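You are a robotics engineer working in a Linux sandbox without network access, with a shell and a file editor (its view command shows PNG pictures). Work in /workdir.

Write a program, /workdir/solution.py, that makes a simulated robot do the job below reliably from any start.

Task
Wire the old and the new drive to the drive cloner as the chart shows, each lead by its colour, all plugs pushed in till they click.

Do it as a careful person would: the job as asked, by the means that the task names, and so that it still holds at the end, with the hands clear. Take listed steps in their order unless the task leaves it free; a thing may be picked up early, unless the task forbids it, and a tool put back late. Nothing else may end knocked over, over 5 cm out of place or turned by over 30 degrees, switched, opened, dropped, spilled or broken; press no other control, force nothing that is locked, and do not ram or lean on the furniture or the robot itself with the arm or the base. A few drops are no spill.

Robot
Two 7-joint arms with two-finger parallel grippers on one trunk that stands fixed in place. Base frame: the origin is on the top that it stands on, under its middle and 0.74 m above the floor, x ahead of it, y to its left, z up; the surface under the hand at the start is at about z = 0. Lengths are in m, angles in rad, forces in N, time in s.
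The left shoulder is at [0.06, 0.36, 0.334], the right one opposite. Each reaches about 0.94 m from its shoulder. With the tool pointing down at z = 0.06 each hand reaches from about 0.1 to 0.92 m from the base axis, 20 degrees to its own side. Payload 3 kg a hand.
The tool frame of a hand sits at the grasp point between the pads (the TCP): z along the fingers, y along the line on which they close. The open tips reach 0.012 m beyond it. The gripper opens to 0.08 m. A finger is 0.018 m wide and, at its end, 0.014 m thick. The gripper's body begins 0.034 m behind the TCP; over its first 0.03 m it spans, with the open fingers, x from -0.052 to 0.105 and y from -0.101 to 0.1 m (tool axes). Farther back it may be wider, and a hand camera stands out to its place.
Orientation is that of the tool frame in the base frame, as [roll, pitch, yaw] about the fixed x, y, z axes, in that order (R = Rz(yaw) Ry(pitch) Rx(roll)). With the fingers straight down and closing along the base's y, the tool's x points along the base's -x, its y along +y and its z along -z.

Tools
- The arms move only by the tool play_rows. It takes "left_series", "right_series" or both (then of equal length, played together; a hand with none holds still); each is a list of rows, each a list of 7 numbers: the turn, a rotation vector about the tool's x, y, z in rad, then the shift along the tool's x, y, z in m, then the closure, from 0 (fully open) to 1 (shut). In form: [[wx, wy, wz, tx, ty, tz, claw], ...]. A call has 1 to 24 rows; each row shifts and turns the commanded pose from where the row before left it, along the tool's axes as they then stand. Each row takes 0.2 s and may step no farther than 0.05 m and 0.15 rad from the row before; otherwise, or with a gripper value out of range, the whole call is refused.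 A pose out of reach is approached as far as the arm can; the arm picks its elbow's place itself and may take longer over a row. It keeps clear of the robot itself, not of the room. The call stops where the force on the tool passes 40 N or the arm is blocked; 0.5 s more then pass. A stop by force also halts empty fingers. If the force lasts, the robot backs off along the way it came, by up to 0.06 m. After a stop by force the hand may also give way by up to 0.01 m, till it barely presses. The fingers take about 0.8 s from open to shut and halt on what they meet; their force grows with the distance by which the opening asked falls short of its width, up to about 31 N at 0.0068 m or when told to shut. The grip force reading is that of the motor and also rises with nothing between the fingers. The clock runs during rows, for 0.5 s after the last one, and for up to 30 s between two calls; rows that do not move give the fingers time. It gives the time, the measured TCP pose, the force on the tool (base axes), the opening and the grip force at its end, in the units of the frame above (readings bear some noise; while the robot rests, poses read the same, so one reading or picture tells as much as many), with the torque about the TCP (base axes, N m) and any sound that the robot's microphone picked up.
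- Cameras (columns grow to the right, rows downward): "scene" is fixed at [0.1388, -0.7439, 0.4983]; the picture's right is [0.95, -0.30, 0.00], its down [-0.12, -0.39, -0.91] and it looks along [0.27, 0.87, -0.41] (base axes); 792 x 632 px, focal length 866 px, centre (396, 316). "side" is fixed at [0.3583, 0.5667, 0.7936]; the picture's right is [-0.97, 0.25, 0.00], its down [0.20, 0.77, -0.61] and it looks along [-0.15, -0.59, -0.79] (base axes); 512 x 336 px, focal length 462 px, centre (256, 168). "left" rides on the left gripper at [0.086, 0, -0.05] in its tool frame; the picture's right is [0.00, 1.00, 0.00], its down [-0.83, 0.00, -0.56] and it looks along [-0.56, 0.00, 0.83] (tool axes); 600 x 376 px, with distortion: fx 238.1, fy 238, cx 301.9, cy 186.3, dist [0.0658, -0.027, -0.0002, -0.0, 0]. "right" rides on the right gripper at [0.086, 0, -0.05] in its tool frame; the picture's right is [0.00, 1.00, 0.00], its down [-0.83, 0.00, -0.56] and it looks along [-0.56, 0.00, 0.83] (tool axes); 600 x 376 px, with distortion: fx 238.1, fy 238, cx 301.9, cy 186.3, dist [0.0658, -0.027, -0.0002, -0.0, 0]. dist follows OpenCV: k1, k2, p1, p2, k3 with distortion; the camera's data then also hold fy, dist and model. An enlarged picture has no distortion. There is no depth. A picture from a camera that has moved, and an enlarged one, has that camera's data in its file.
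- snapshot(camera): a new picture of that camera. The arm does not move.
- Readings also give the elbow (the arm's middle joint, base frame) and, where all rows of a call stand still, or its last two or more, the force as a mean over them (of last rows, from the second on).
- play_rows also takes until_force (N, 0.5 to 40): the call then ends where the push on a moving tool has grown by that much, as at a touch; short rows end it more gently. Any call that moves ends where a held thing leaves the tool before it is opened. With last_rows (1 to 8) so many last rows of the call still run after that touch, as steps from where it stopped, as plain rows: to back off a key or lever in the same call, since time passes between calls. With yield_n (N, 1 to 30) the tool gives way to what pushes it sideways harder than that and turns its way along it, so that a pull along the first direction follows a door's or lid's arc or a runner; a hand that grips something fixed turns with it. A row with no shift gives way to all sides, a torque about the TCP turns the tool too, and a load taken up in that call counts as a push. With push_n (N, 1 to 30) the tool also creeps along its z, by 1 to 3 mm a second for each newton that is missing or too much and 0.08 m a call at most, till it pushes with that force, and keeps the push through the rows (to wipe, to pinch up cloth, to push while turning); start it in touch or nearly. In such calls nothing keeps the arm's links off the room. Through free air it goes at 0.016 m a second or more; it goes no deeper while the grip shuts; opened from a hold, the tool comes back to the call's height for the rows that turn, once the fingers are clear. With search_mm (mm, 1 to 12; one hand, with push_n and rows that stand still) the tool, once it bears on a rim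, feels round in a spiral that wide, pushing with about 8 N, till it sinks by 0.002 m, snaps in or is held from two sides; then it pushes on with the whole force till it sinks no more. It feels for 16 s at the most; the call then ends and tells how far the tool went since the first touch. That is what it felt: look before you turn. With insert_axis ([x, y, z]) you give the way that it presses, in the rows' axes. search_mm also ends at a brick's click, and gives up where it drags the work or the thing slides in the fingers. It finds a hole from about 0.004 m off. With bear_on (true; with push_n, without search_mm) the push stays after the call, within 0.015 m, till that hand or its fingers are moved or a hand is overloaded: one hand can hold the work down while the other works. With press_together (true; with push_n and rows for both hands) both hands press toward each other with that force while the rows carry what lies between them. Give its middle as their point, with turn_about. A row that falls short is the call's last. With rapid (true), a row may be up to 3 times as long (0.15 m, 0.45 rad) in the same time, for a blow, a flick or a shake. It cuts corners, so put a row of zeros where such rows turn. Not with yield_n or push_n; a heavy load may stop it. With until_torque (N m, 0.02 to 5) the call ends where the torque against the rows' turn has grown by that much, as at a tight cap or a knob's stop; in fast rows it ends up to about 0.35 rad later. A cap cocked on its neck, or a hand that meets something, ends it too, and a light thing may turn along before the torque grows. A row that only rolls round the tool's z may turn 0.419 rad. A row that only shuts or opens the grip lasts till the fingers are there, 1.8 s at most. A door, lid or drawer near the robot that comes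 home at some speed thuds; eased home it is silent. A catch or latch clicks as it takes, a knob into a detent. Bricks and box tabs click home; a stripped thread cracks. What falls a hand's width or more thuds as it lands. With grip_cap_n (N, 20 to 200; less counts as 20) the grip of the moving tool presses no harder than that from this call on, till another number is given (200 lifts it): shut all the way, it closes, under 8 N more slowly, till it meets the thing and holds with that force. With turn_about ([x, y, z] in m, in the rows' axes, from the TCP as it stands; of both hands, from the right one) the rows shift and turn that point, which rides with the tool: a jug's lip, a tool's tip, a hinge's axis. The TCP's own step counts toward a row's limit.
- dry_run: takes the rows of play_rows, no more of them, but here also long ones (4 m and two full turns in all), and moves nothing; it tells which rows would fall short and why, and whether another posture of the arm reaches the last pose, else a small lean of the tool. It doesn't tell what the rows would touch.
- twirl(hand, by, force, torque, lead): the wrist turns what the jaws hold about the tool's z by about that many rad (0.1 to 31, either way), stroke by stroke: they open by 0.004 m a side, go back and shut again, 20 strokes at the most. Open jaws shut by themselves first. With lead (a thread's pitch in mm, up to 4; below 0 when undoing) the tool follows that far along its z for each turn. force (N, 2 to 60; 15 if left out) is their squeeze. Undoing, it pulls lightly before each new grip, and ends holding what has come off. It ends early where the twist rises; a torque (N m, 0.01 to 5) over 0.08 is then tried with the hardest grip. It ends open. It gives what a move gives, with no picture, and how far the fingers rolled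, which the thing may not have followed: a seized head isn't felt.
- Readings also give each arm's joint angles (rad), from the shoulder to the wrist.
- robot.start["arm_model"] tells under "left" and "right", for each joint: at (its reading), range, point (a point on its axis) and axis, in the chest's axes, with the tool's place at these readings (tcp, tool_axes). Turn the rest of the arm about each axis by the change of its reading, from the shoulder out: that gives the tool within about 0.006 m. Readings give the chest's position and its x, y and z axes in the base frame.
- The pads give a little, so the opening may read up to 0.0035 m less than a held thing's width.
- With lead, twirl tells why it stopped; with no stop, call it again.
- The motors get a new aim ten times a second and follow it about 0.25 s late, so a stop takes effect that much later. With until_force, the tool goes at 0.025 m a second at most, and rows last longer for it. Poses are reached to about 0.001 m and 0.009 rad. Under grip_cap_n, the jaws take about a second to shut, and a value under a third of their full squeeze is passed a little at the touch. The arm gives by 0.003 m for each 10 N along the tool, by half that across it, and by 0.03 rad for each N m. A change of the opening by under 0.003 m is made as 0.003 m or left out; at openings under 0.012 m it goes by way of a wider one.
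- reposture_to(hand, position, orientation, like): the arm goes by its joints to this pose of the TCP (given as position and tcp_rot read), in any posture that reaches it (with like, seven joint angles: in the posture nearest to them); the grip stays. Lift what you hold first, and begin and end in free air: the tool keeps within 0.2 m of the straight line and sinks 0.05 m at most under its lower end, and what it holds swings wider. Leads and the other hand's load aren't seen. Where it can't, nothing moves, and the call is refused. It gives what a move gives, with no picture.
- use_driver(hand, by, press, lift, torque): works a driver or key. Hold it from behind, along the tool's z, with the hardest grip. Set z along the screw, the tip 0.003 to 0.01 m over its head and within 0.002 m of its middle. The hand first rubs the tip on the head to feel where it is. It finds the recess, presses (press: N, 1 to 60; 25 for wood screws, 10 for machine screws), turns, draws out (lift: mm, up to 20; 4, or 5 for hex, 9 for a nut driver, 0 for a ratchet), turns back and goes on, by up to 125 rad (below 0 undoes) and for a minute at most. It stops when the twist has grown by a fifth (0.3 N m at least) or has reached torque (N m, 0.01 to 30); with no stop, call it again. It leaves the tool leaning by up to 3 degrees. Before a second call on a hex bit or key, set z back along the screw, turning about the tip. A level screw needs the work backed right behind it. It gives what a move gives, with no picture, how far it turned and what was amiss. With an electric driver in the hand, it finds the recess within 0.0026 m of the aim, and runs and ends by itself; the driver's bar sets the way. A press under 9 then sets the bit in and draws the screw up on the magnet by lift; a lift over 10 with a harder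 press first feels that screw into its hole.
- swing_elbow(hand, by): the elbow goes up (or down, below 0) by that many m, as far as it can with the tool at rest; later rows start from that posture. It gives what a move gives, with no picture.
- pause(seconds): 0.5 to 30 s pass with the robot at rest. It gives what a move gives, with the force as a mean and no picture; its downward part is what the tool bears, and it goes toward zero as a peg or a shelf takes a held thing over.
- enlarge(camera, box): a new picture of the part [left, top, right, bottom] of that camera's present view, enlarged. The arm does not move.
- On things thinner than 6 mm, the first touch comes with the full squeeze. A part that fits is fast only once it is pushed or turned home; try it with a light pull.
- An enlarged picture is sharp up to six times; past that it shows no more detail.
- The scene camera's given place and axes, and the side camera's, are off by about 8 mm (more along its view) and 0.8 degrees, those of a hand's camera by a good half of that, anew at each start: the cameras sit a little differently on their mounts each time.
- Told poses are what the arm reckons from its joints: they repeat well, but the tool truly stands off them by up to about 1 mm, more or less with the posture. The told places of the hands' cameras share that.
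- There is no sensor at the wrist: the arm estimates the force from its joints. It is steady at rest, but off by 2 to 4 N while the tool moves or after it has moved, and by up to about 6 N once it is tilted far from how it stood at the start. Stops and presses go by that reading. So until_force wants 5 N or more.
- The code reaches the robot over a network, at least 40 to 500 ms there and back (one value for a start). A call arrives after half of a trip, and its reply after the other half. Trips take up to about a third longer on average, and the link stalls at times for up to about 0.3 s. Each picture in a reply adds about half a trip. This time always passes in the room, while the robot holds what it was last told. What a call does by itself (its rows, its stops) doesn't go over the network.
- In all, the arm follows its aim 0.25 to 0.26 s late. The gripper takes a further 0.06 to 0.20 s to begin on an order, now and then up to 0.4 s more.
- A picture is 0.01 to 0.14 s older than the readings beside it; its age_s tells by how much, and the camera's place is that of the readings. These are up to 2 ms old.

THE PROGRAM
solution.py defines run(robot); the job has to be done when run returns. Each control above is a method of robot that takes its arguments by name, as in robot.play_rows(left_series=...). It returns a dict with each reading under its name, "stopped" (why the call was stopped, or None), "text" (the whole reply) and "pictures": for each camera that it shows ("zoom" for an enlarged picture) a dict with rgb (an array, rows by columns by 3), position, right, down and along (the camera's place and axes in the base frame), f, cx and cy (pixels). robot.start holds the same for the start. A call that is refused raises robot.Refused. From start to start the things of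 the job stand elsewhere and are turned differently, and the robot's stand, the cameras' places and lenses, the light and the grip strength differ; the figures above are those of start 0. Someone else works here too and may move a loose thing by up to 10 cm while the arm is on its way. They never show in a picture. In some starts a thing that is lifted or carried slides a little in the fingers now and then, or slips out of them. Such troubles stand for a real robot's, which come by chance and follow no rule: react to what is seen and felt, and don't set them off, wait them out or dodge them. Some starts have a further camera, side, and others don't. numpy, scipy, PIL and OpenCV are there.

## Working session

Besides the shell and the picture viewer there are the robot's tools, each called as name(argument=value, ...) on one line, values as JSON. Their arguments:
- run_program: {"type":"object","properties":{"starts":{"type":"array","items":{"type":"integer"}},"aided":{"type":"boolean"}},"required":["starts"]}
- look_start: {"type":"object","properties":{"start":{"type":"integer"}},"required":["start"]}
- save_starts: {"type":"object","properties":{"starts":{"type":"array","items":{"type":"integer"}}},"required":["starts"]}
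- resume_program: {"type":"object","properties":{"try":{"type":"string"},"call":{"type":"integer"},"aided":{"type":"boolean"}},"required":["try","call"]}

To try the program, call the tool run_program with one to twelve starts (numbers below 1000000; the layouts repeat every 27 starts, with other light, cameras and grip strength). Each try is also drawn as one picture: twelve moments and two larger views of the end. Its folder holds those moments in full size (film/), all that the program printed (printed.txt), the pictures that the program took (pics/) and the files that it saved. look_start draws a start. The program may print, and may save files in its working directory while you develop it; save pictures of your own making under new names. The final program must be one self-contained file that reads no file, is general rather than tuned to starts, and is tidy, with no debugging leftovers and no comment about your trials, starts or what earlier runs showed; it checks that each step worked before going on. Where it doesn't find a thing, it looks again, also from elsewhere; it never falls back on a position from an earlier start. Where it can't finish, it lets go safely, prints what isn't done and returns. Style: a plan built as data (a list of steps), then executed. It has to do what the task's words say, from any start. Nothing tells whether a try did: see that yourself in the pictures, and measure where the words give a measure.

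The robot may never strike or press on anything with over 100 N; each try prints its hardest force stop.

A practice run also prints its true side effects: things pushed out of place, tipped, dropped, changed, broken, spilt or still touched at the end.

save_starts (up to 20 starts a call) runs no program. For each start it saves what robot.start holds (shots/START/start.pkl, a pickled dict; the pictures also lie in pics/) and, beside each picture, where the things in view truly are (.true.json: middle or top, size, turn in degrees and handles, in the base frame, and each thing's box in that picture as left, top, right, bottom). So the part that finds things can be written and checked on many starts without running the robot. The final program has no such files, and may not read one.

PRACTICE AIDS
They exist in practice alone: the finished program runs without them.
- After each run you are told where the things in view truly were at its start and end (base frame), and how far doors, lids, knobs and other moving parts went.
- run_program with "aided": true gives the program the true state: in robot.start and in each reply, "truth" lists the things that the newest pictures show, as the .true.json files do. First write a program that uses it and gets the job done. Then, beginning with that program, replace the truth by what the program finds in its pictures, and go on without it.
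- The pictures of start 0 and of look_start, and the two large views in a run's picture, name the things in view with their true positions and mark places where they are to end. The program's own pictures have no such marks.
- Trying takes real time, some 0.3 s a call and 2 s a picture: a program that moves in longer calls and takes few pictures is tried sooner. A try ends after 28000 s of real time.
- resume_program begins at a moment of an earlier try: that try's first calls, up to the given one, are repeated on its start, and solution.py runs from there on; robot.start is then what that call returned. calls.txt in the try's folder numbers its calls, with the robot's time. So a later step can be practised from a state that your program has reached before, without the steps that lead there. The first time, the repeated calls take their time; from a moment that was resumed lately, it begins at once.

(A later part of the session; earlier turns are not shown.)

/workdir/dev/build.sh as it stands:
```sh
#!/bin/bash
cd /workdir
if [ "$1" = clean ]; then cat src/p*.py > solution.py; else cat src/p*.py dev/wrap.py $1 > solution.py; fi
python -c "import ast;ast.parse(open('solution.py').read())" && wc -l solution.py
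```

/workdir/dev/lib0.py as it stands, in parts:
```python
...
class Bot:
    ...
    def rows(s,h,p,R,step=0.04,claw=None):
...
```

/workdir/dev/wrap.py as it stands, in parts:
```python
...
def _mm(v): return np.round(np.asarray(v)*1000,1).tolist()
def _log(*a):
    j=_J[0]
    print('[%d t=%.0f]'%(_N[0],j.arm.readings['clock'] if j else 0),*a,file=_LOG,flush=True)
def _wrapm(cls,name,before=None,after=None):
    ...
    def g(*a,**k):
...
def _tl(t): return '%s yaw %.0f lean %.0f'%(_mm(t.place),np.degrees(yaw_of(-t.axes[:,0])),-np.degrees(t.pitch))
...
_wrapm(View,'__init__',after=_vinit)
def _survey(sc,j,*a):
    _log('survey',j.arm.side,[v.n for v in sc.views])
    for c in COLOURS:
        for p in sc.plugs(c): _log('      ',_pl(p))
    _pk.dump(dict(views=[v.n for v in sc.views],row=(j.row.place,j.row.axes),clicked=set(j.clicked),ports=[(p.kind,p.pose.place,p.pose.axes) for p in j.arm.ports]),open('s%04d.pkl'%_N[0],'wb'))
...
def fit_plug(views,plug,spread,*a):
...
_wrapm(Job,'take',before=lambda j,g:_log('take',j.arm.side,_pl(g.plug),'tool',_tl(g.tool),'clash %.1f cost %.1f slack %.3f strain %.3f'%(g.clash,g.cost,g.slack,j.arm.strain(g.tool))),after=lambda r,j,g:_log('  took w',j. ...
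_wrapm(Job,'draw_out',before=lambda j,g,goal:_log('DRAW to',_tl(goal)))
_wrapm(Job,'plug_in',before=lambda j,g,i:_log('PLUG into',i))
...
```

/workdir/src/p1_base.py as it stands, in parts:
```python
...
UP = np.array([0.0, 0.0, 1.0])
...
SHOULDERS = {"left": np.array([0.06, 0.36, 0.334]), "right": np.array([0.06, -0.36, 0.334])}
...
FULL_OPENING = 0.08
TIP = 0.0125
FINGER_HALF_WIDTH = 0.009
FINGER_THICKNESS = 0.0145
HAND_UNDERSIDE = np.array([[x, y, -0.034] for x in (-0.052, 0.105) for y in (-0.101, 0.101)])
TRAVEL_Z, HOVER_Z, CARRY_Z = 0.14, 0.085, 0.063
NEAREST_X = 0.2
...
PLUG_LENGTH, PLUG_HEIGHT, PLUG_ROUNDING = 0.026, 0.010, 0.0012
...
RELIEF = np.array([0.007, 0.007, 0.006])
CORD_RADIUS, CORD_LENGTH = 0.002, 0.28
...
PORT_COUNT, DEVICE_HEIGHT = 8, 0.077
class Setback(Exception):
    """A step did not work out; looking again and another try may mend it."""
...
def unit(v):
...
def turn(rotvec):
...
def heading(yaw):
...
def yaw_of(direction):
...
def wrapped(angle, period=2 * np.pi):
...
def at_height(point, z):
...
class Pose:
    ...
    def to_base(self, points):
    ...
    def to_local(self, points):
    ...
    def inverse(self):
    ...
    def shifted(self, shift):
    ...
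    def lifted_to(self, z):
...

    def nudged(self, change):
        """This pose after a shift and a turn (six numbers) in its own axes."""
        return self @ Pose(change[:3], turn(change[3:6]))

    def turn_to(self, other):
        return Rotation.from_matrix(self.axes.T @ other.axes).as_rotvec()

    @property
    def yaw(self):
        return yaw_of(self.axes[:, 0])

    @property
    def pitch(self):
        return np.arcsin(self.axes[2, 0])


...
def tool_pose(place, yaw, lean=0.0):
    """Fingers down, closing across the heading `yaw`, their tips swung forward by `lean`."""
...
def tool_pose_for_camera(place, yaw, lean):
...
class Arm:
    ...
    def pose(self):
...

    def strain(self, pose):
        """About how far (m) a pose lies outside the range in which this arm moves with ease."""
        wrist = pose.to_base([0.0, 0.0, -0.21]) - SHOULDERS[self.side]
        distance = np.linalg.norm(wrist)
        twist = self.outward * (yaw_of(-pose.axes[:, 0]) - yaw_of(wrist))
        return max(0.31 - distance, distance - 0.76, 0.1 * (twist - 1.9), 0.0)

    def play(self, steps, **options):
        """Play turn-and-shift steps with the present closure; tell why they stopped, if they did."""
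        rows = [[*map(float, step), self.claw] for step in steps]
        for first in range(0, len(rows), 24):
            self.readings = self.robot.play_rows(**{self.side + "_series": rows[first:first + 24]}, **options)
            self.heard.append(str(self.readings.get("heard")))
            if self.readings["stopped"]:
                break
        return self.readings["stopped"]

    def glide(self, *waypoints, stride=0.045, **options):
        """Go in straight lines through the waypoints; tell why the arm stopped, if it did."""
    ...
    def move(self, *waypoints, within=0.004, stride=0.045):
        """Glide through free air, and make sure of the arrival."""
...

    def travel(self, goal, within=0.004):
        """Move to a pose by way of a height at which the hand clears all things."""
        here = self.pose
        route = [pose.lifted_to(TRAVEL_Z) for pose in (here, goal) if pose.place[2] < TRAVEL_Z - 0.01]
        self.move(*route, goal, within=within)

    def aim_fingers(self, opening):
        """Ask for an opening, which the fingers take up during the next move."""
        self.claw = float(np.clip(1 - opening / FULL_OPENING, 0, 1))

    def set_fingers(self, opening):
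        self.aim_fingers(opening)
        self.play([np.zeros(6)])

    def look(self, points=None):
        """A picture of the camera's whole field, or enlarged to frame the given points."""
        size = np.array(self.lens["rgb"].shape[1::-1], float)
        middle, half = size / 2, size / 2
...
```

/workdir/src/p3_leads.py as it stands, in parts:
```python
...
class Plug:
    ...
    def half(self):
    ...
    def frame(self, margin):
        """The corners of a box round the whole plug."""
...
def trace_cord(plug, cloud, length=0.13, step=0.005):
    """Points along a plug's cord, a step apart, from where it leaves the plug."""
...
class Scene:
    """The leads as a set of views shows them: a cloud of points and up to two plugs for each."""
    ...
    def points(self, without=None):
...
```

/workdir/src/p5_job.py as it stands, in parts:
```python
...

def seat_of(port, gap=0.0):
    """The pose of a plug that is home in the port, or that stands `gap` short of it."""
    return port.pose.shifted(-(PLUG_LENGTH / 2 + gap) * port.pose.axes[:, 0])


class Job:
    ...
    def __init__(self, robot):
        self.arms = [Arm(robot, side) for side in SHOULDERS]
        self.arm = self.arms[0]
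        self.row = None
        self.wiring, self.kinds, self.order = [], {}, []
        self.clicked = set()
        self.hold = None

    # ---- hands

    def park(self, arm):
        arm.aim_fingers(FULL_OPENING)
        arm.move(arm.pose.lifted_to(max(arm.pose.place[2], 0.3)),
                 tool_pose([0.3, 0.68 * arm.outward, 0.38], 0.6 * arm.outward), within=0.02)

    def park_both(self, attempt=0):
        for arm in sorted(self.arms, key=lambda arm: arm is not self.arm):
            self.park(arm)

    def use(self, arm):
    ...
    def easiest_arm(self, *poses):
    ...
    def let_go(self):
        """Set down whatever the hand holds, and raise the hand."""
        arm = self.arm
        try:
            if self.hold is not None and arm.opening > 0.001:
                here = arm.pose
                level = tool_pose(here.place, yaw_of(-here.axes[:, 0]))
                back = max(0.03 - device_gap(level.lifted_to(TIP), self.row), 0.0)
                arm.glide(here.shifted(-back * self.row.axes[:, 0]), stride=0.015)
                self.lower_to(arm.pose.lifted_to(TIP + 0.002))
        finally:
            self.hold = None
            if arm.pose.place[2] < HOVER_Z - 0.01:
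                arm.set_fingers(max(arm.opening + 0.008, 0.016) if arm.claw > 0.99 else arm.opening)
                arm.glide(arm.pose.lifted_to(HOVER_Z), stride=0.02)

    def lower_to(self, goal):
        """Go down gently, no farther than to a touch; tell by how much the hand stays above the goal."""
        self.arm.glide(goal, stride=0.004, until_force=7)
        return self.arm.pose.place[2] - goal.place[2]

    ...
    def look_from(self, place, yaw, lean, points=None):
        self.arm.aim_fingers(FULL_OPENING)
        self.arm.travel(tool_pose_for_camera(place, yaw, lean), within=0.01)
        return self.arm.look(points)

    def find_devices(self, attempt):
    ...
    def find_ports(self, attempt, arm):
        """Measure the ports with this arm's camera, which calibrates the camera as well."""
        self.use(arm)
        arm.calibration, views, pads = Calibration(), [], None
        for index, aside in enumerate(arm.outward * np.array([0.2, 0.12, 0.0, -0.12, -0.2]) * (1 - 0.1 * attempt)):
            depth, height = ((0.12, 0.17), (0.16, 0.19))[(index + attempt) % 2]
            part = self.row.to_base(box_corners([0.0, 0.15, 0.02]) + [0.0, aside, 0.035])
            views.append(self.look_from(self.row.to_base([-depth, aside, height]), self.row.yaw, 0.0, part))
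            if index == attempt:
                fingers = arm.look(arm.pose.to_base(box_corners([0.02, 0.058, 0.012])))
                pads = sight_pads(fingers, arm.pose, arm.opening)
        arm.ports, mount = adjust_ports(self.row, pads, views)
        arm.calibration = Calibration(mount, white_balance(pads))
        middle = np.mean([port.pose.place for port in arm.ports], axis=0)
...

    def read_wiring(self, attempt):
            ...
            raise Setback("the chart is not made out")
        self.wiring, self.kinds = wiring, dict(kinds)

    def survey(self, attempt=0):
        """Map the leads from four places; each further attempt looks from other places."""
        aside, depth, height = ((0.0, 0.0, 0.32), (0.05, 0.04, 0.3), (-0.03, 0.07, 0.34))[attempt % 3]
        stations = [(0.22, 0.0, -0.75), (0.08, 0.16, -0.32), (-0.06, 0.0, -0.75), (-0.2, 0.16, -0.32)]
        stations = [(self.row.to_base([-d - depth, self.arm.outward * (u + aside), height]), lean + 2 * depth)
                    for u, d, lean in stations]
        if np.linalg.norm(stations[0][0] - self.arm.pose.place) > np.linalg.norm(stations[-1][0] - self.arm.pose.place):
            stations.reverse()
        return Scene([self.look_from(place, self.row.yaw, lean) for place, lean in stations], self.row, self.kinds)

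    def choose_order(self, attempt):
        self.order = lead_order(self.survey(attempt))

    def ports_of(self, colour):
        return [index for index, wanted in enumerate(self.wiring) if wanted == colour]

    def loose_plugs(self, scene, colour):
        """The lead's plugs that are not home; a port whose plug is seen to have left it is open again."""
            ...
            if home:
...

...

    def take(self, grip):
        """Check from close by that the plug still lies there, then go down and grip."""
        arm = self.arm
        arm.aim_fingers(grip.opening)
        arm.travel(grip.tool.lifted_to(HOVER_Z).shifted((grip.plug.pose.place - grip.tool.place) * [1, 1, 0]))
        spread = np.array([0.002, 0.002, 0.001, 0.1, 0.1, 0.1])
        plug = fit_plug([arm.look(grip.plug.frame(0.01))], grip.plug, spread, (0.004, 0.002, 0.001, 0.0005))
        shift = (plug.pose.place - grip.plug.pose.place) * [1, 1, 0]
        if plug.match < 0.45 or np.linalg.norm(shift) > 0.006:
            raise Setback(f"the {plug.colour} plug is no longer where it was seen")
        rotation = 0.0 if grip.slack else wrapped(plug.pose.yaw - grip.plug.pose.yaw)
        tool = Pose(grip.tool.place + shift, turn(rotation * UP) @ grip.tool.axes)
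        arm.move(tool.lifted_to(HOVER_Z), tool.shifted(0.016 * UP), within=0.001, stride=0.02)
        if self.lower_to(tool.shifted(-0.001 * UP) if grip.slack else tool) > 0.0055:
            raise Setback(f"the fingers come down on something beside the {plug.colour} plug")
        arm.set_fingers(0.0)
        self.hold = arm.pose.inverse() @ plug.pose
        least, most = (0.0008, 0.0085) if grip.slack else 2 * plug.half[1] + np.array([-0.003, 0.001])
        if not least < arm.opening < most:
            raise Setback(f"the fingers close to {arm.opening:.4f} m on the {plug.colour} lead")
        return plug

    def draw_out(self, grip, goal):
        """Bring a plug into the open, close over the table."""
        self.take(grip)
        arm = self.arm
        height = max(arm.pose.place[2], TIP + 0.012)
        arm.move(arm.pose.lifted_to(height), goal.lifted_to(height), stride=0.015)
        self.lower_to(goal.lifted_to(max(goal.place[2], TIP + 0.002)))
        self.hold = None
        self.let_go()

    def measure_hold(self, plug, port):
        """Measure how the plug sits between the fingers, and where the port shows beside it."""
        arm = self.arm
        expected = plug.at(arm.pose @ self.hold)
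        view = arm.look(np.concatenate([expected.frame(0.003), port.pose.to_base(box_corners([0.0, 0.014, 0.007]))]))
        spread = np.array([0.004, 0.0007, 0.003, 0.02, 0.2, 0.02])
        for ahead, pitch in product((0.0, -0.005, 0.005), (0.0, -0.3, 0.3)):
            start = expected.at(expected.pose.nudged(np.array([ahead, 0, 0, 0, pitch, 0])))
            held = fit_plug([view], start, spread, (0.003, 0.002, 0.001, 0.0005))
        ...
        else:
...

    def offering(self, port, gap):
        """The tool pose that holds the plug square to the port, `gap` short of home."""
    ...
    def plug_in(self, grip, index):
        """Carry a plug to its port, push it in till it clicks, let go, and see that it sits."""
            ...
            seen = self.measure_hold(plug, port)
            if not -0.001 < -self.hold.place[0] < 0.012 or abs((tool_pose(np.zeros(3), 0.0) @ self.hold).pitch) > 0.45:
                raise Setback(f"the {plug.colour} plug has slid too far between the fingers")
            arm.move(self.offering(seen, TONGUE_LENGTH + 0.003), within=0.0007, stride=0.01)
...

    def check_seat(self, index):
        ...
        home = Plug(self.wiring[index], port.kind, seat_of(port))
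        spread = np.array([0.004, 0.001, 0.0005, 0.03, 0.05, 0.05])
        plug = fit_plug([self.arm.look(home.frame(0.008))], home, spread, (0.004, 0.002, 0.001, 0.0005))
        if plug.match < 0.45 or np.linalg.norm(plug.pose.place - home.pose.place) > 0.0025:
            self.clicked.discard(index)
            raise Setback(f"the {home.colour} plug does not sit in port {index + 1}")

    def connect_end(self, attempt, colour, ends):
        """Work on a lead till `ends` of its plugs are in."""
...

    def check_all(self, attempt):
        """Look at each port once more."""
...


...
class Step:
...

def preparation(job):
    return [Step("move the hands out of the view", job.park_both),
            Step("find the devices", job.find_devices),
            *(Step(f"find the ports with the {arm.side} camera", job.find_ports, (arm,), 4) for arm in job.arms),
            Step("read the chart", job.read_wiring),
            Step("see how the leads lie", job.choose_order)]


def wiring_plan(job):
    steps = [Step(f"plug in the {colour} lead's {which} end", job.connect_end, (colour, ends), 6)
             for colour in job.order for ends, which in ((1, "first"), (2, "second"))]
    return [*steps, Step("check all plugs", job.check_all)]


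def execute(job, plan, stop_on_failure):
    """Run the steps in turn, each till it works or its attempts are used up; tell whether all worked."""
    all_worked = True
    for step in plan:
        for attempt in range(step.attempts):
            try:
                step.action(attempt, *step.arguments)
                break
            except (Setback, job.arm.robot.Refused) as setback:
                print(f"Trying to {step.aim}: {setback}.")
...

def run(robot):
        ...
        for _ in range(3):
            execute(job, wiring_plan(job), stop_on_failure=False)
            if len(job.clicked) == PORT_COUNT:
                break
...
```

View /workdir/dev/m1.png

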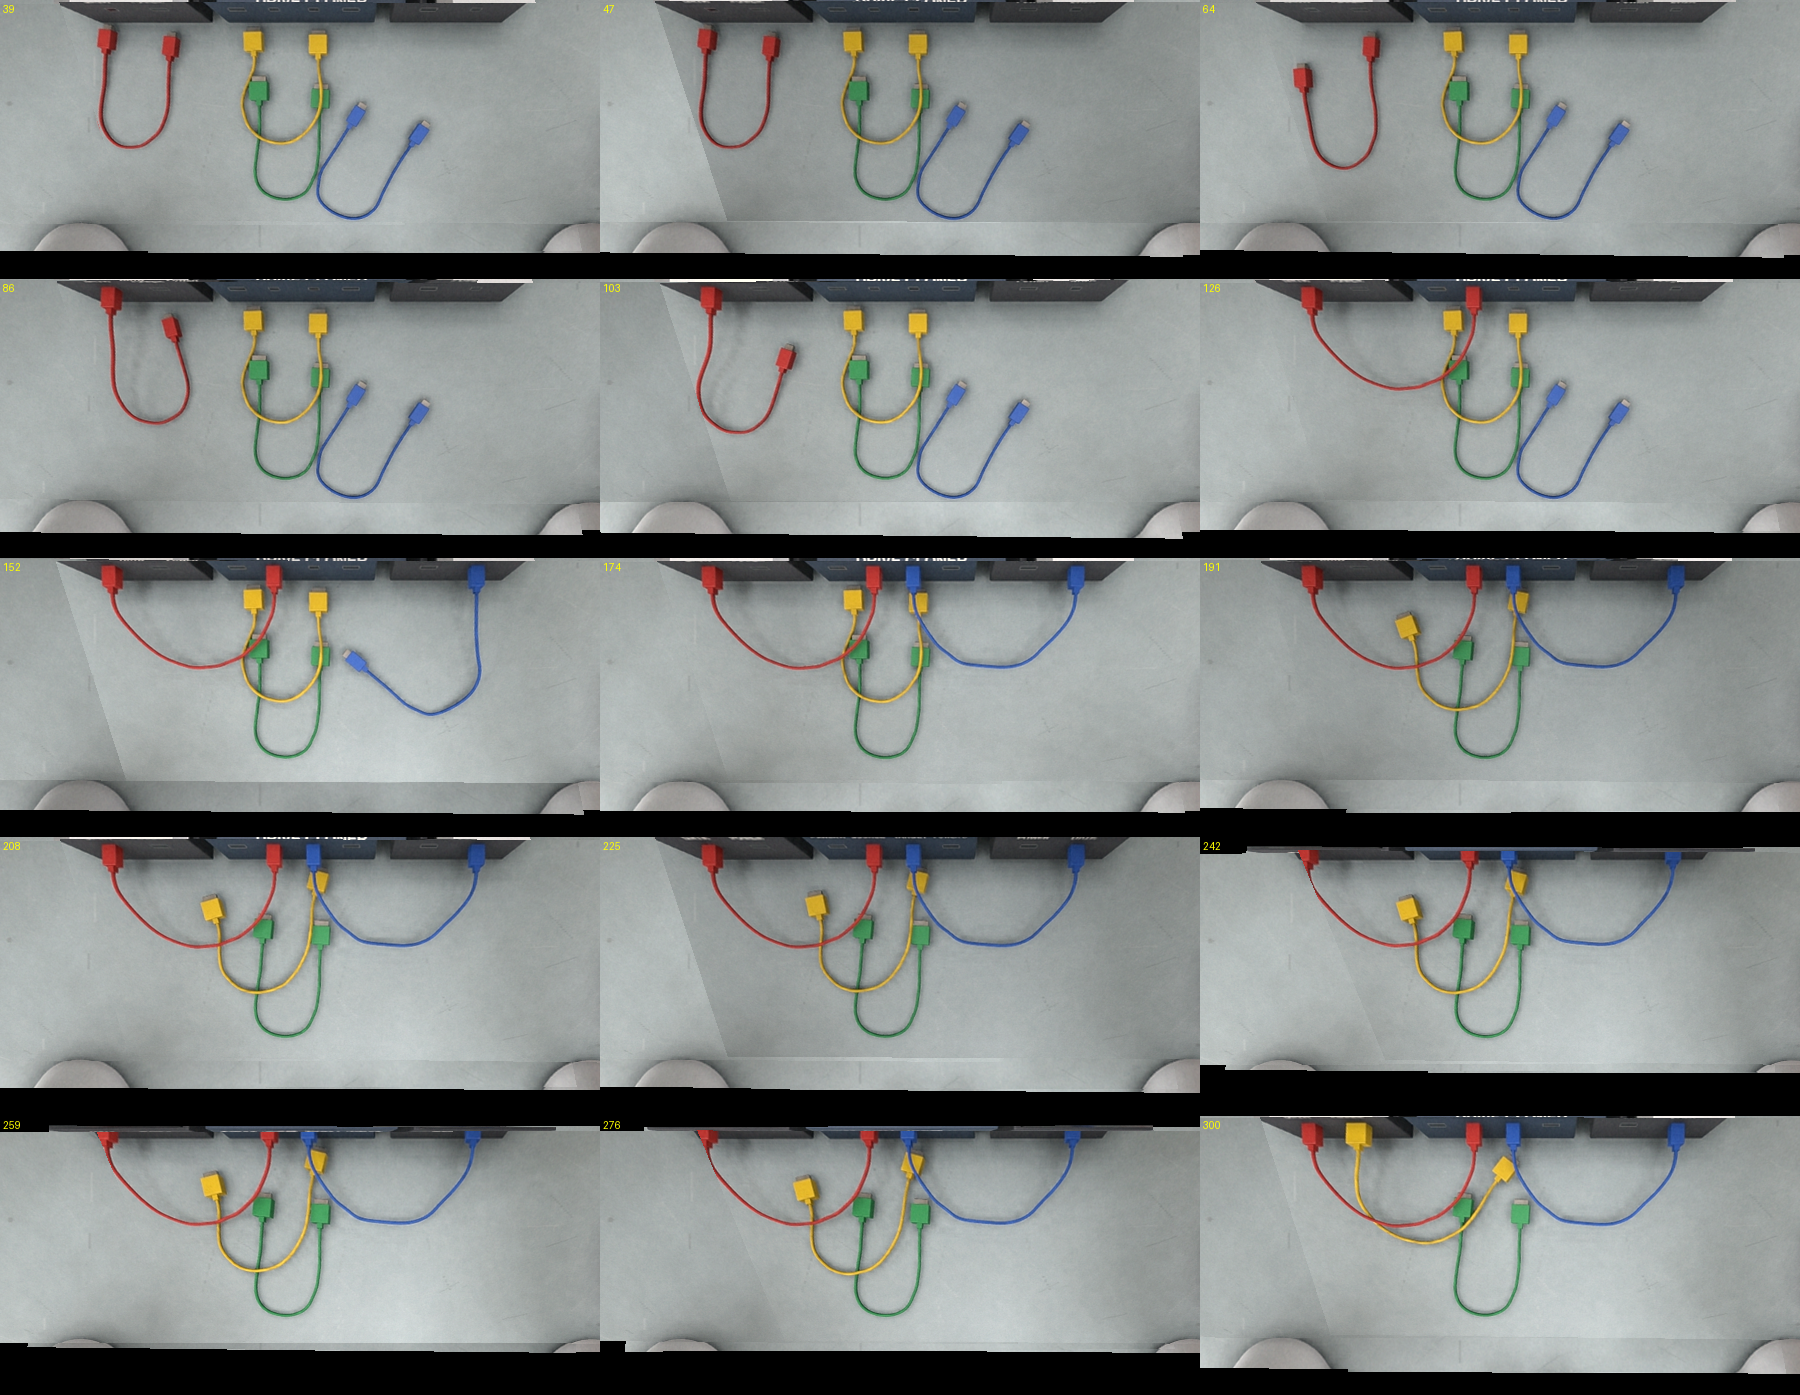

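```bash
cd /workdir && python - <<'EOF'
s=open('src/p1_base.py').read()
old=s[s.index('    def travel(self'):s.index('    def aim_fingers')]
new='''    def travel(self, goal, within=0.004):
        """Go to a pose by way of a height that clears all things, and arrive with the elbow up."""
        if self.pose.place[2] < TRAVEL_Z - 0.01:
            self.glide(self.pose.lifted_to(TRAVEL_Z))
        above = goal.lifted_to(max(goal.place[2], TRAVEL_Z))
        bearing = yaw_of(self.wrist(above))
        like = [-self.outward * bearing, 0.2, 0.0, 2.2, 0.0, 0.8, self.outward * (above.facing - bearing)]
        try:
            self.readings = self.robot.reposture_to(
                hand=self.side, position=above.place.tolist(), like=list(map(float, like)),
                orientation=Rotation.from_matrix(above.axes).as_euler("xyz").tolist())
        except self.robot.Refused:
            self.move(above, within=0.02)
        if np.linalg.norm(self.pose.place - goal.place) > within:
            self.move(goal, within=within)

'''
s=s.replace(old,new)
old=s[s.index('    def strain(self'):s.index('    def play(self')]
new='''    def wrist(self, pose):
        """From the shoulder to the wrist, with the tool at a pose."""
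        return pose.to_base([0.0, 0.0, -0.21]) - SHOULDERS[self.side]

    def strain(self, pose):
        """About how far (m) a pose lies outside the range in which this arm moves with ease."""
        wrist = self.wrist(pose)
        distance, twist = np.linalg.norm(wrist), self.outward * (pose.facing - yaw_of(wrist))
        return max(0.31 - distance, distance - 0.76, 0.1 * (twist - 1.9), 0.0)

'''
s=s.replace(old,new)
s=s.replace('''    @property
    def pitch(self):''','''    @property
    def facing(self):
        """For a tool: the heading in which its camera looks."""
        return yaw_of(-self.axes[:, 0])

    @property
    def pitch(self):''')
s=s.replace('''    def nudged(self, change):''','''    def turned(self, yaw):
        return Pose(self.place, turn(yaw * UP) @ self.axes)

    def nudged(self, change):''')
s=s.replace('TRAVEL_Z, HOVER_Z, CARRY_Z = 0.14, 0.085, 0.063','TRAVEL_Z, HOVER_Z, CARRY_Z, GUARDED_Z = 0.16, 0.095, 0.064, 0.048')
s=s.replace('''        """Ask for an opening, which the fingers take up during the next move."""''','''        """Ask for an opening, which the fingers take up during the next rows."""''')
open('src/p1_base.py','w').write(s)
EOF
cat > src/p4_plan.py <<'EOF'
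# ---------------------------------------------------------------- where to grip, where to put

@dataclass
class Grip:
    """A way to take a plug: by its sides, or by its cord with `slack` between fingers and plug."""
    plug: Plug
    tool: Pose
    opening: float
    clash: float
    cost: float
    slack: float = 0.0


def patch(half_length, half_width, spacing=0.004):
    """Points that cover a level rectangle."""
    xs, ys = (np.linspace(-half, half, int(2 * half / spacing) + 2) for half in (half_length, half_width))
    return np.array([[x, y, 0.0] for x in xs for y in ys])


def finger_patch(opening):
    return patch(FINGER_HALF_WIDTH, opening / 2 + FINGER_THICKNESS)


def device_gap(tool, row):
    """How far the hand's body stays in front of the devices; large if it passes over them."""
    corners = row.to_local(tool.to_base(HAND_UNDERSIDE))
    return np.min(np.where(corners[:, 2] > DEVICE_HEIGHT, 1.0, -corners[:, 0]))


def side_grip_pose(plug, back=0.003, lowest_tips=0.0015):
    tool = tool_pose(plug.pose.to_base([-back, 0.0, 0.0]), plug.pose.yaw, np.clip(plug.pose.pitch, -0.3, 0.3) + 0.04)
    return tool.lifted_to(max(tool.place[2] - 0.004, lowest_tips) + TIP)


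def overhang(places, ends):
    """How deep places lie under the loop in which a lead will hang between its two ports (0 if clear)."""
    first, second = (port.pose for port in ends)
    half_span = np.linalg.norm(first.place - second.place) / 2
    depth = np.sqrt(max(2 * (CORD_LENGTH / np.pi) ** 2 - half_span ** 2, 0.0))
    local = (places - (first.place + second.place) / 2) @ first.axes
    out = np.maximum(-local[..., 0] - PLUG_LENGTH - RELIEF[0], 0.0)
    return 0.1 * np.maximum(1 - np.hypot(local[..., 1] / (half_span + 0.035), out / (depth + 0.025)), 0.0)


class Surroundings:
    """All that lies round one plug, for judging where there is room for the fingers."""

    def __init__(self, scene, plug, row):
        self.plug, self.row = plug, row
        own = scene.clouds[plug.colour]
        self.cord = trace_cord(plug, own)
        on_plug = np.all(np.abs(plug.pose.to_local(own)[:, :2]) < plug.half[:2] + [RELIEF[0], 0.005], axis=1)
        on_cord = cKDTree(self.cord[:, :2]).query(own[:, :2])[0] < 0.007
        tops = [other.pose.to_base(patch(other.half[0] + 0.004, other.half[1], 0.002) + [0.004, 0, other.half[2]])
                for colour in COLOURS for other in scene.plugs(colour) if other is not plug]
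        self.points = np.concatenate([own[~on_plug & ~on_cord], scene.points(plug.colour), *tops])
        self._trees = {}

    def crowding(self, places, above=-0.02, margin=0.004):
        """How many of the places (last but one axis) have something near that is higher than `above`."""
        level = round(above / 0.002)
        if level not in self._trees:
            self._trees[level] = cKDTree(self.points[self.points[:, 2] > level * 0.002, :2])
        distance = self._trees[level].query(places[..., :2], k=[6], distance_upper_bound=margin)[0][..., 0]
        return np.maximum(1 - distance / margin, 0).sum(axis=-1)

    def side_grips(self):
        """Grips on the plug's sides, best first; over a lying cord the finger tips stay a little higher."""
        plug, grips = self.plug, []
        covered = self.crowding(plug.pose.to_base(patch(*plug.half[:2])), plug.pose.place[2] + 0.004, 0.003)
        for back, skew in product((0.003, 0.001, 0.005, 0.007), (0.0, -0.12, 0.12, -0.25, 0.25)):
            opening = 2 * plug.half[1] + 0.011 + 0.02 * abs(skew)
            fingers = side_grip_pose(plug, back).turned(skew).to_base(finger_patch(opening))
            lying = self.crowding(fingers)
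            tool = side_grip_pose(plug, back, 2 * CORD_RADIUS + 0.0003) if lying > 0.3 else side_grip_pose(plug, back)
            if device_gap(tool.turned(skew), self.row) > 0.004:
                clash = covered + self.crowding(fingers, max(tool.place[2] - TIP - 0.003, 0.008))
                cost = clash + 0.03 * lying + 50 * abs(back - 0.003) + 2 * abs(skew)
                grips.append(Grip(plug, tool.turned(skew), opening, clash, cost))
        return sorted(grips, key=lambda grip: grip.cost)

    def cord_grips(self):
        """The best grip on each stretch of the cord; the fingers may stand a little askew to it."""
        opening, best = 0.016, {}
        for index, skew in product(range(1, len(self.cord) - 1), (0.0, -0.25, 0.25, -0.5, 0.5)):
            place, slack = self.cord[index], 0.005 * index
            yaw = wrapped(yaw_of(self.cord[index - 1] - self.cord[index + 1]) - self.row.yaw, np.pi) + self.row.yaw
            tool = tool_pose(at_height(place, max(place[2] - 0.008, 0.0) + TIP), yaw + skew)
            if device_gap(tool, self.row) > 0.005 and place[0] > NEAREST_X - 0.04:
                clash = self.crowding(tool.to_base(finger_patch(opening)), place[2] - 0.012)
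                grip = Grip(self.plug, tool, opening, clash, clash + 0.3 + 25 * slack + 4 * skew ** 2, slack)
                best[index // 5] = min(grip, best.get(index // 5, grip), key=lambda grip: grip.cost)
        return list(best.values())

    def open_place(self, grip, arm, anchor, loops):
        """The cheapest tool pose that leaves the plug in the open and clear of the loops, with its cost."""
        steps = np.array(list(product(np.arange(-0.18, 0.061, 0.01), np.arange(-0.15, 0.151, 0.01), [0.0])))
        shifts = steps @ self.row.axes.T
        pull = -heading(self.plug.pose.yaw) if grip.slack < 0.02 else unit((grip.tool.place - self.plug.tail) * [1, 1, 0])
        unruly = np.linalg.norm(np.cross(shifts, pull), axis=1) + 4 * np.maximum(-shifts @ pull, 0)
        askew = wrapped(self.plug.pose.yaw - self.row.yaw)
        straighten = -askew if grip.slack < 0.04 else wrapped(self.row.yaw - grip.tool.facing) / 2
        choices = [(np.inf, None)]
        for rotation in np.clip([straighten, straighten / 2], -1.4, 1.4):
            tool = grip.tool.turned(rotation).lifted_to(TIP + 0.001)
            plug = (tool @ grip.tool.inverse() @ self.plug.pose).lifted_to(PLUG_HEIGHT / 2)
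            tools, plugs = tool.place + shifts, self.row.to_local(plug.place + shifts)
            fingers = tool.to_base(finger_patch(grip.opening)[::2]) + shifts[:, None]
            room = plug.to_base(patch(0.02, self.plug.half[1] + 0.024, 0.008)) + shifts[:, None]
            trail = plug.to_base(np.linspace([-0.02, 0, 0], [-0.11, 0, 0], 12)) + shifts[:, None]
            sweep = sum(self.crowding(fingers - share * shifts[:, None], 0.014, 0.012) for share in (0.2, 0.4, 0.6, 0.8))
            cost = (10 * np.linalg.norm(shifts, axis=1) + 150 * grip.slack * unruly + 2 * abs(askew + rotation)
                    + 150 * np.maximum(plugs[:, 0] + 0.1 + 0.06 * abs(np.sin(askew + rotation)), 0)
                    + 150 * np.maximum(NEAREST_X - tools[:, 0], 0)
                    + 100 * np.array([arm.strain(Pose(place, tool.axes)) for place in tools])
                    + 400 * sum(overhang(plug.place + shifts + 0.01 * self.row.axes[:, 0], ends) for ends in loops)
                    + self.crowding(room, 0.008, 0.012) + 0.2 * self.crowding(room, margin=0.012)
                    + self.crowding(trail, 0.008, 0.02) + 0.5 * self.crowding(trail, margin=0.012)
                    + 0.6 * self.crowding(fingers) + 0.6 * sweep)
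            allowed = (device_gap(tool, self.row) - steps[:, 0] > 0.005) & (np.abs(plugs[:, 1]) < 0.33)
            allowed &= np.linalg.norm(shifts, axis=1) + 0.03 * abs(rotation) > 0.02
            if anchor is not None:
                limit = max(CORD_LENGTH - grip.slack - 0.06, np.linalg.norm(grip.tool.place - anchor) - 0.005)
                allowed &= np.linalg.norm(tools - anchor, axis=1) < limit
            if allowed.any():
                best = np.where(allowed, cost, np.inf).argmin()
                choices.append((cost[best], tool.shifted(shifts[best])))
        return min(choices, key=lambda choice: choice[0])


def rests_on(upper, lower):
    """Whether one lead's cloud lies on top of another's where the two meet."""
    if not len(upper) or not len(lower):
        return False
    meeting = [cloud[cKDTree(other[:, :2]).query(cloud[:, :2])[0] < 0.005, 2]
               for cloud, other in ((upper, lower), (lower, upper))]
    return min(map(len, meeting)) > 10 and np.median(meeting[0]) - np.median(meeting[1]) > 0.0015


def lead_order(scene):
    """Leads that lie on top come first; apart from that, the taut data leads go under the power leads."""
    piled = [(a, b) for a, b in permutations(COLOURS, 2) if rests_on(scene.clouds[a], scene.clouds[b])]

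    def awkwardness(order):
        return (sum(order.index(upper) > order.index(lower) for upper, lower in piled),
                sum(rank for rank, colour in enumerate(order) if scene.kinds[colour] == "data"))

    return min(permutations(COLOURS), key=awkwardness)


EOF
python - <<'EOF'
s=open('/workdir/src/p5_job.py').read()
def rep(a,b,new):
    global s
    i=s.index(a); j=s.index(b,i); s=s[:i]+new+s[j:]
s=s.replace('''        self.hold = None

    # ---- hands''','''        self.scene = None
        self.hold = None

    # ---- hands''')
rep('    def park(self, arm):','    def park_both','''    def park(self, arm):
        arm.aim_fingers(FULL_OPENING)
        arm.glide(arm.pose.lifted_to(max(arm.pose.place[2], 0.36)))
        arm.travel(tool_pose([0.3, 0.66 * arm.outward, 0.42], 0.6 * arm.outward), within=0.02)

''')
s=s.replace("level = tool_pose(here.place, yaw_of(-here.axes[:, 0]))","level = tool_pose(here.place, here.facing)")
s=s.replace('''                self.lower_to(arm.pose.lifted_to(TIP + 0.002))
        finally:
            self.hold = None
''','''                self.lower_to(arm.pose.lifted_to(TIP + 0.002))
        finally:
            self.hold = self.scene = None
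''')
s=s.replace("self.arm.glide(goal, stride=0.004, until_force=7)","self.arm.glide(goal, stride=0.005, until_force=7)")
s=s.replace('''        self.arm.aim_fingers(FULL_OPENING)
        self.arm.travel(tool_pose_for_camera(place, yaw, lean), within=0.01)
''','''        self.arm.aim_fingers(FULL_OPENING)
        self.arm.travel(tool_pose_for_camera(place, yaw, lean), within=0.01)
        self.arm.set_fingers(FULL_OPENING)
''')
s=s.replace("((0.12, 0.17), (0.16, 0.19))","((0.13, 0.18), (0.17, 0.21))")
rep('    def survey(self','    def ports_of','''    def survey(self, attempt=0):
        """Map the leads, unless the map still holds; each further attempt looks from other places."""
        if self.scene is None:
            aside, depth, height = ((0.0, 0.0, 0.32), (0.05, 0.04, 0.3), (-0.03, 0.07, 0.34))[attempt % 3]
            stations = [(self.row.to_base([-d - depth, self.arm.outward * (u + aside), height]), lean + 2 * depth)
                        for u, d, lean in SURVEY_STATIONS]
            if self.arm.outward * self.row.to_local(self.arm.pose.place)[1] < 0:
                stations.reverse()
            self.scene = Scene([self.look_from(place, self.row.yaw, lean) for place, lean in stations], self.row, self.kinds)
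        return self.scene

    def choose_order(self, attempt):
        self.order = lead_order(self.survey(attempt))

''')
s=s.replace('''        self.wiring, self.kinds = wiring, dict(kinds)
''','''        self.wiring, self.kinds = wiring, dict(kinds)
        self.order = sorted(COLOURS, key=lambda colour: self.kinds[colour] != "data")
''')
s=s.replace('''def seat_of(port, gap=0.0):''','''# Camera places for mapping the leads: toward the arm's own side, out from the devices, and the lean.
SURVEY_STATIONS = ((0.22, 0.0, -0.75), (0.08, 0.16, -0.32), (-0.06, 0.0, -0.75), (-0.2, 0.16, -0.32))


def seat_of(port, gap=0.0):''')
s=s.replace('''    def loose_plugs(self, scene, colour):''','''    def open_ports(self, colour):
        return [index for index in self.ports_of(colour) if index not in self.clicked]

    def loops_before(self, colour):
        """The port pairs of the leads that hang, or will hang, before this lead's turn has come."""
        return [[self.arm.ports[index] for index in self.ports_of(other)] for other in COLOURS if other != colour
                and (self.order.index(other) < self.order.index(colour) or not self.open_ports(other))]

    def loose_plugs(self, scene, colour):''')
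rep('    def take(self, grip):','    def measure_hold','''    def take(self, grip):
        """Check from close by that the plug still lies there, then go down and grip."""
        arm, self.scene = self.arm, None
        hover = Pose(at_height(grip.plug.pose.place, HOVER_Z), grip.tool.axes)
        arm.aim_fingers(grip.opening)
        arm.travel(hover.shifted((grip.tool.place - hover.place) * [0.5, 0.5, 0.0]))
        spread = np.array([0.002, 0.002, 0.0005, 0.1, 0.1, 0.1])
        plug = fit_plug([arm.look(grip.plug.frame(0.01))], grip.plug, spread, (0.004, 0.002, 0.001, 0.0005))
        shift = (plug.pose.place - grip.plug.pose.place) * [1, 1, 0]
        if plug.match < 0.45 or np.linalg.norm(shift) > 0.006:
            raise Setback(f"the {plug.colour} plug is no longer where it was seen")
        tool = grip.tool.shifted(shift).turned(0.0 if grip.slack else wrapped(plug.pose.yaw - grip.plug.pose.yaw))
        if device_gap(tool, self.row) < 0.002:
            tool = grip.tool
        arm.move(tool.lifted_to(HOVER_Z), tool.lifted_to(max(GUARDED_Z, tool.place[2] + 0.015)), within=0.001, stride=0.02)
        if self.lower_to(tool.shifted(-0.001 * UP) if grip.slack else tool) > 0.0055:
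            raise Setback(f"the fingers come down on something beside the {plug.colour} plug")
        arm.set_fingers(0.0)
        least, most = (0.0008, 0.0085) if grip.slack else 2 * plug.half[1] + np.array([-0.003, 0.001])
        if not least < arm.opening < most:
            raise Setback(f"the fingers close to {arm.opening:.4f} m on the {plug.colour} lead")
        self.hold = arm.pose.inverse() @ plug.pose
        return plug

    def draw_out(self, scene, plugs):
        """Of these plugs, bring the one into the open for which that is easiest; tell whether one was moved."""
        choices = []
        for plug in plugs:
            around = Surroundings(scene, plug, self.row)
            anchor = next((seat_of(self.arm.ports[index], RELIEF[0] + PLUG_LENGTH / 2).place
                           for index in self.ports_of(plug.colour) if index in self.clicked), None)
            for grip in around.side_grips()[:1] + around.cord_grips():
                arm = self.easiest_arm(grip.tool, grip.tool.shifted(-0.08 * self.row.axes[:, 0]))
                if arm.strain(grip.tool) < 0.02 and grip.cost < min((choice[0] for choice in choices), default=np.inf):
                    cost, goal = around.open_place(grip, arm, anchor, self.loops_before(plug.colour))
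                    choices += [(grip.cost + cost, grip, arm, goal)] if goal else []
        if not choices:
            return False
        _, grip, arm, goal = min(choices, key=lambda choice: choice[0])
        self.use(arm)
        self.take(grip)
        height = max(arm.pose.place[2], TIP + (0.012 if grip.slack else 0.014))
        arm.move(arm.pose.lifted_to(height), goal.lifted_to(height), stride=0.015)
        self.lower_to(goal)
        self.hold = None
        self.let_go()
        return True

    def clear_loops(self, attempt):
        """Move loose plugs away from where the cord of an earlier lead is going to hang."""
        for _ in range(PORT_COUNT - 2 * attempt):
            scene = self.survey(attempt)
            coming = [colour for colour in self.order if len(self.open_ports(colour)) == 2]
            in_the_way = [plug for rank, colour in enumerate(coming) for plug in scene.plugs(colour)
                          if any(overhang(plug.pose.place, [self.arm.ports[index] for index in self.ports_of(earlier)]) > 0.003
                                 for earlier in coming[:rank])]
            if not self.draw_out(scene, in_the_way):
                return

''')
s=s.replace('''            if not -0.001 < -self.hold.place[0] < 0.012 or abs((tool_pose(np.zeros(3), 0.0) @ self.hold).pitch) > 0.45:
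''','''            home = self.offering(seen, 0.0)
            if not -0.012 < self.hold.place[0] < 0.0005 or abs(home.pitch) > 0.45 or device_gap(home, self.row) < 0:
''')
s=s.replace('''        spread = np.array([0.004, 0.001, 0.0005, 0.03, 0.05, 0.05])
        plug = fit_plug([self.arm.look(home.frame(0.008))], home, spread, (0.004, 0.002, 0.001, 0.0005))
        if plug.match < 0.45 or np.linalg.norm(plug.pose.place - home.pose.place) > 0.0025:
''','''        spread = np.array([0.004, 0.001, 0.0001, 0.03, 0.05, 0.05])
        plug = fit_plug([self.arm.look(home.frame(0.008))], home, spread, (0.004, 0.002, 0.001, 0.0005))
        if plug.match < 0.45 or np.any(np.abs(home.pose.to_local(plug.pose.place)) > [0.0025, 0.004, 0.004]):
''')
rep('    def connect_end(self','    def check_all','''    def connect_end(self, attempt, colour, remaining):
        """Plug in one end of a lead, so that `remaining` ends are left; first make its plugs easy to grip."""
        for draws in range(4):
            if len(self.open_ports(colour)) <= remaining:
                return
            scene = self.survey(attempt)
            plugs = self.loose_plugs(scene, colour)
            if not plugs or len(plugs) < len(self.open_ports(colour)) and attempt < 2:
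                raise Setback(f"a {colour} plug is not seen")
            choices, awkward = [], []
            for plug, index in zip(plugs, self.open_ports(colour)):
                seat = seat_of(self.arm.ports[index])
                tug = sum(np.linalg.norm(other.pose.place - seat.place) for other in plugs if other is not plug)
                grips = [(grip.cost + 5 * tug, grip, self.easiest_arm(grip.tool, side_grip_pose(plug.at(seat))), index)
                         for grip in Surroundings(scene, plug, self.row).side_grips()]
                grips = [choice for choice in grips if choice[2].strain(choice[1].tool) < 0.02][:1]
                choices += grips
                if not grips or grips[0][1].clash > 1.0 + draws + attempt:
                    awkward.append(plug)
            if awkward and (draws < 2 or len(awkward) == len(plugs)) and self.draw_out(scene, awkward):
                continue
            if not choices:
                raise Setback(f"there is no room to grip the {colour} lead")
            _, grip, arm, index = min(choices, key=lambda choice: choice[0])
            self.use(arm)
            self.plug_in(grip, index)
        if len(self.open_ports(colour)) > remaining:
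            raise Setback(f"the {colour} plug is still hard to get at")

''')
rep('def preparation(job):','def execute','''def preparation(job):
    return [Step("move the hands out of the view", job.park_both),
            Step("find the devices", job.find_devices),
            *(Step(f"find the ports with the {arm.side} camera", job.find_ports, (arm,), 4) for arm in job.arms),
            Step("read the chart", job.read_wiring)]


def tidying(job):
    return [Step("make room in front of the ports", job.clear_loops),
            Step("see which lead lies on top", job.choose_order)]


def wiring_plan(job):
    steps = []
    for colour in job.order:
        if job.open_ports(colour):
            steps += [Step(f"make room for the {colour} lead", job.clear_loops),
                      Step(f"plug in one end of the {colour} lead", job.connect_end, (colour, 1), 5),
                      Step(f"plug in the other end of the {colour} lead", job.connect_end, (colour, 0), 5)]
    return [*steps, Step("check all plugs", job.check_all)]


''')
s=s.replace('''            execute(job, wiring_plan(job), stop_on_failure=False)
''','''            execute(job, tidying(job), stop_on_failure=False)
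            execute(job, wiring_plan(job), stop_on_failure=False)
''')
open('/workdir/src/p5_job.py','w').write(s)
w=open('/workdir/dev/wrap.py').read()
w=w.replace("""_wrapm(Job,'draw_out',before=lambda j,g,goal:_log('DRAW to',_tl(goal)))""","""_wrapm(Job,'draw_out',before=lambda j,sc,pl:pl and _log('DRAW',[p.colour for p in pl]))
_wrapm(Surroundings,'open_place',after=lambda r,su,g,*a:_log('       option',g.plug.colour,_mm(g.plug.pose.place),'slack %.3f grip %.1f place %.1f'%(g.slack,g.cost,r[0]),r[1] and _tl(r[1])))
_wrapm(Job,'clear_loops',before=lambda j,a:_log('== clear loops',a))
def _trav(r,arm,*a,**k):
    _N[0]+=1
    if arm.readings['stopped']: _log('  TRAVEL STOP',arm.readings['stopped'])
_wrapm(Arm,'travel',after=_trav)""")
w=w.replace("""def _survey(sc,j,*a):
""","""def _survey(sc,j,*a):
    if getattr(sc,'logged',0): return
    sc.logged=1
""")
w=w.replace("print('[%d t=%.0f]'%(_N[0],j.arm.readings['clock'] if j else 0)","print('[%d t=%.0f]'%(_N[0],max(a.readings['clock'] for a in j.arms) if j else 0)")
w+='''
_LIMIT=1300
_ex=execute
def _watch(*a,**k):
    j=_J[0]
    if max(m.readings['clock'] for m in j.arms)>_LIMIT: raise SystemExit('dev time limit')
_wrapm(Job,'survey',before=_watch)
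import builtins as _b
def print(*a,**k):
    if k: return _b.print(*a,**k)
    _log('PRINT',*a)
    if not str(a[0]).startswith('Trying'): _b.print(*a)
'''
open('/workdir/dev/wrap.py','w').write(w)
EOF
dev/build.sh
```

```text
1344 solution.py
```

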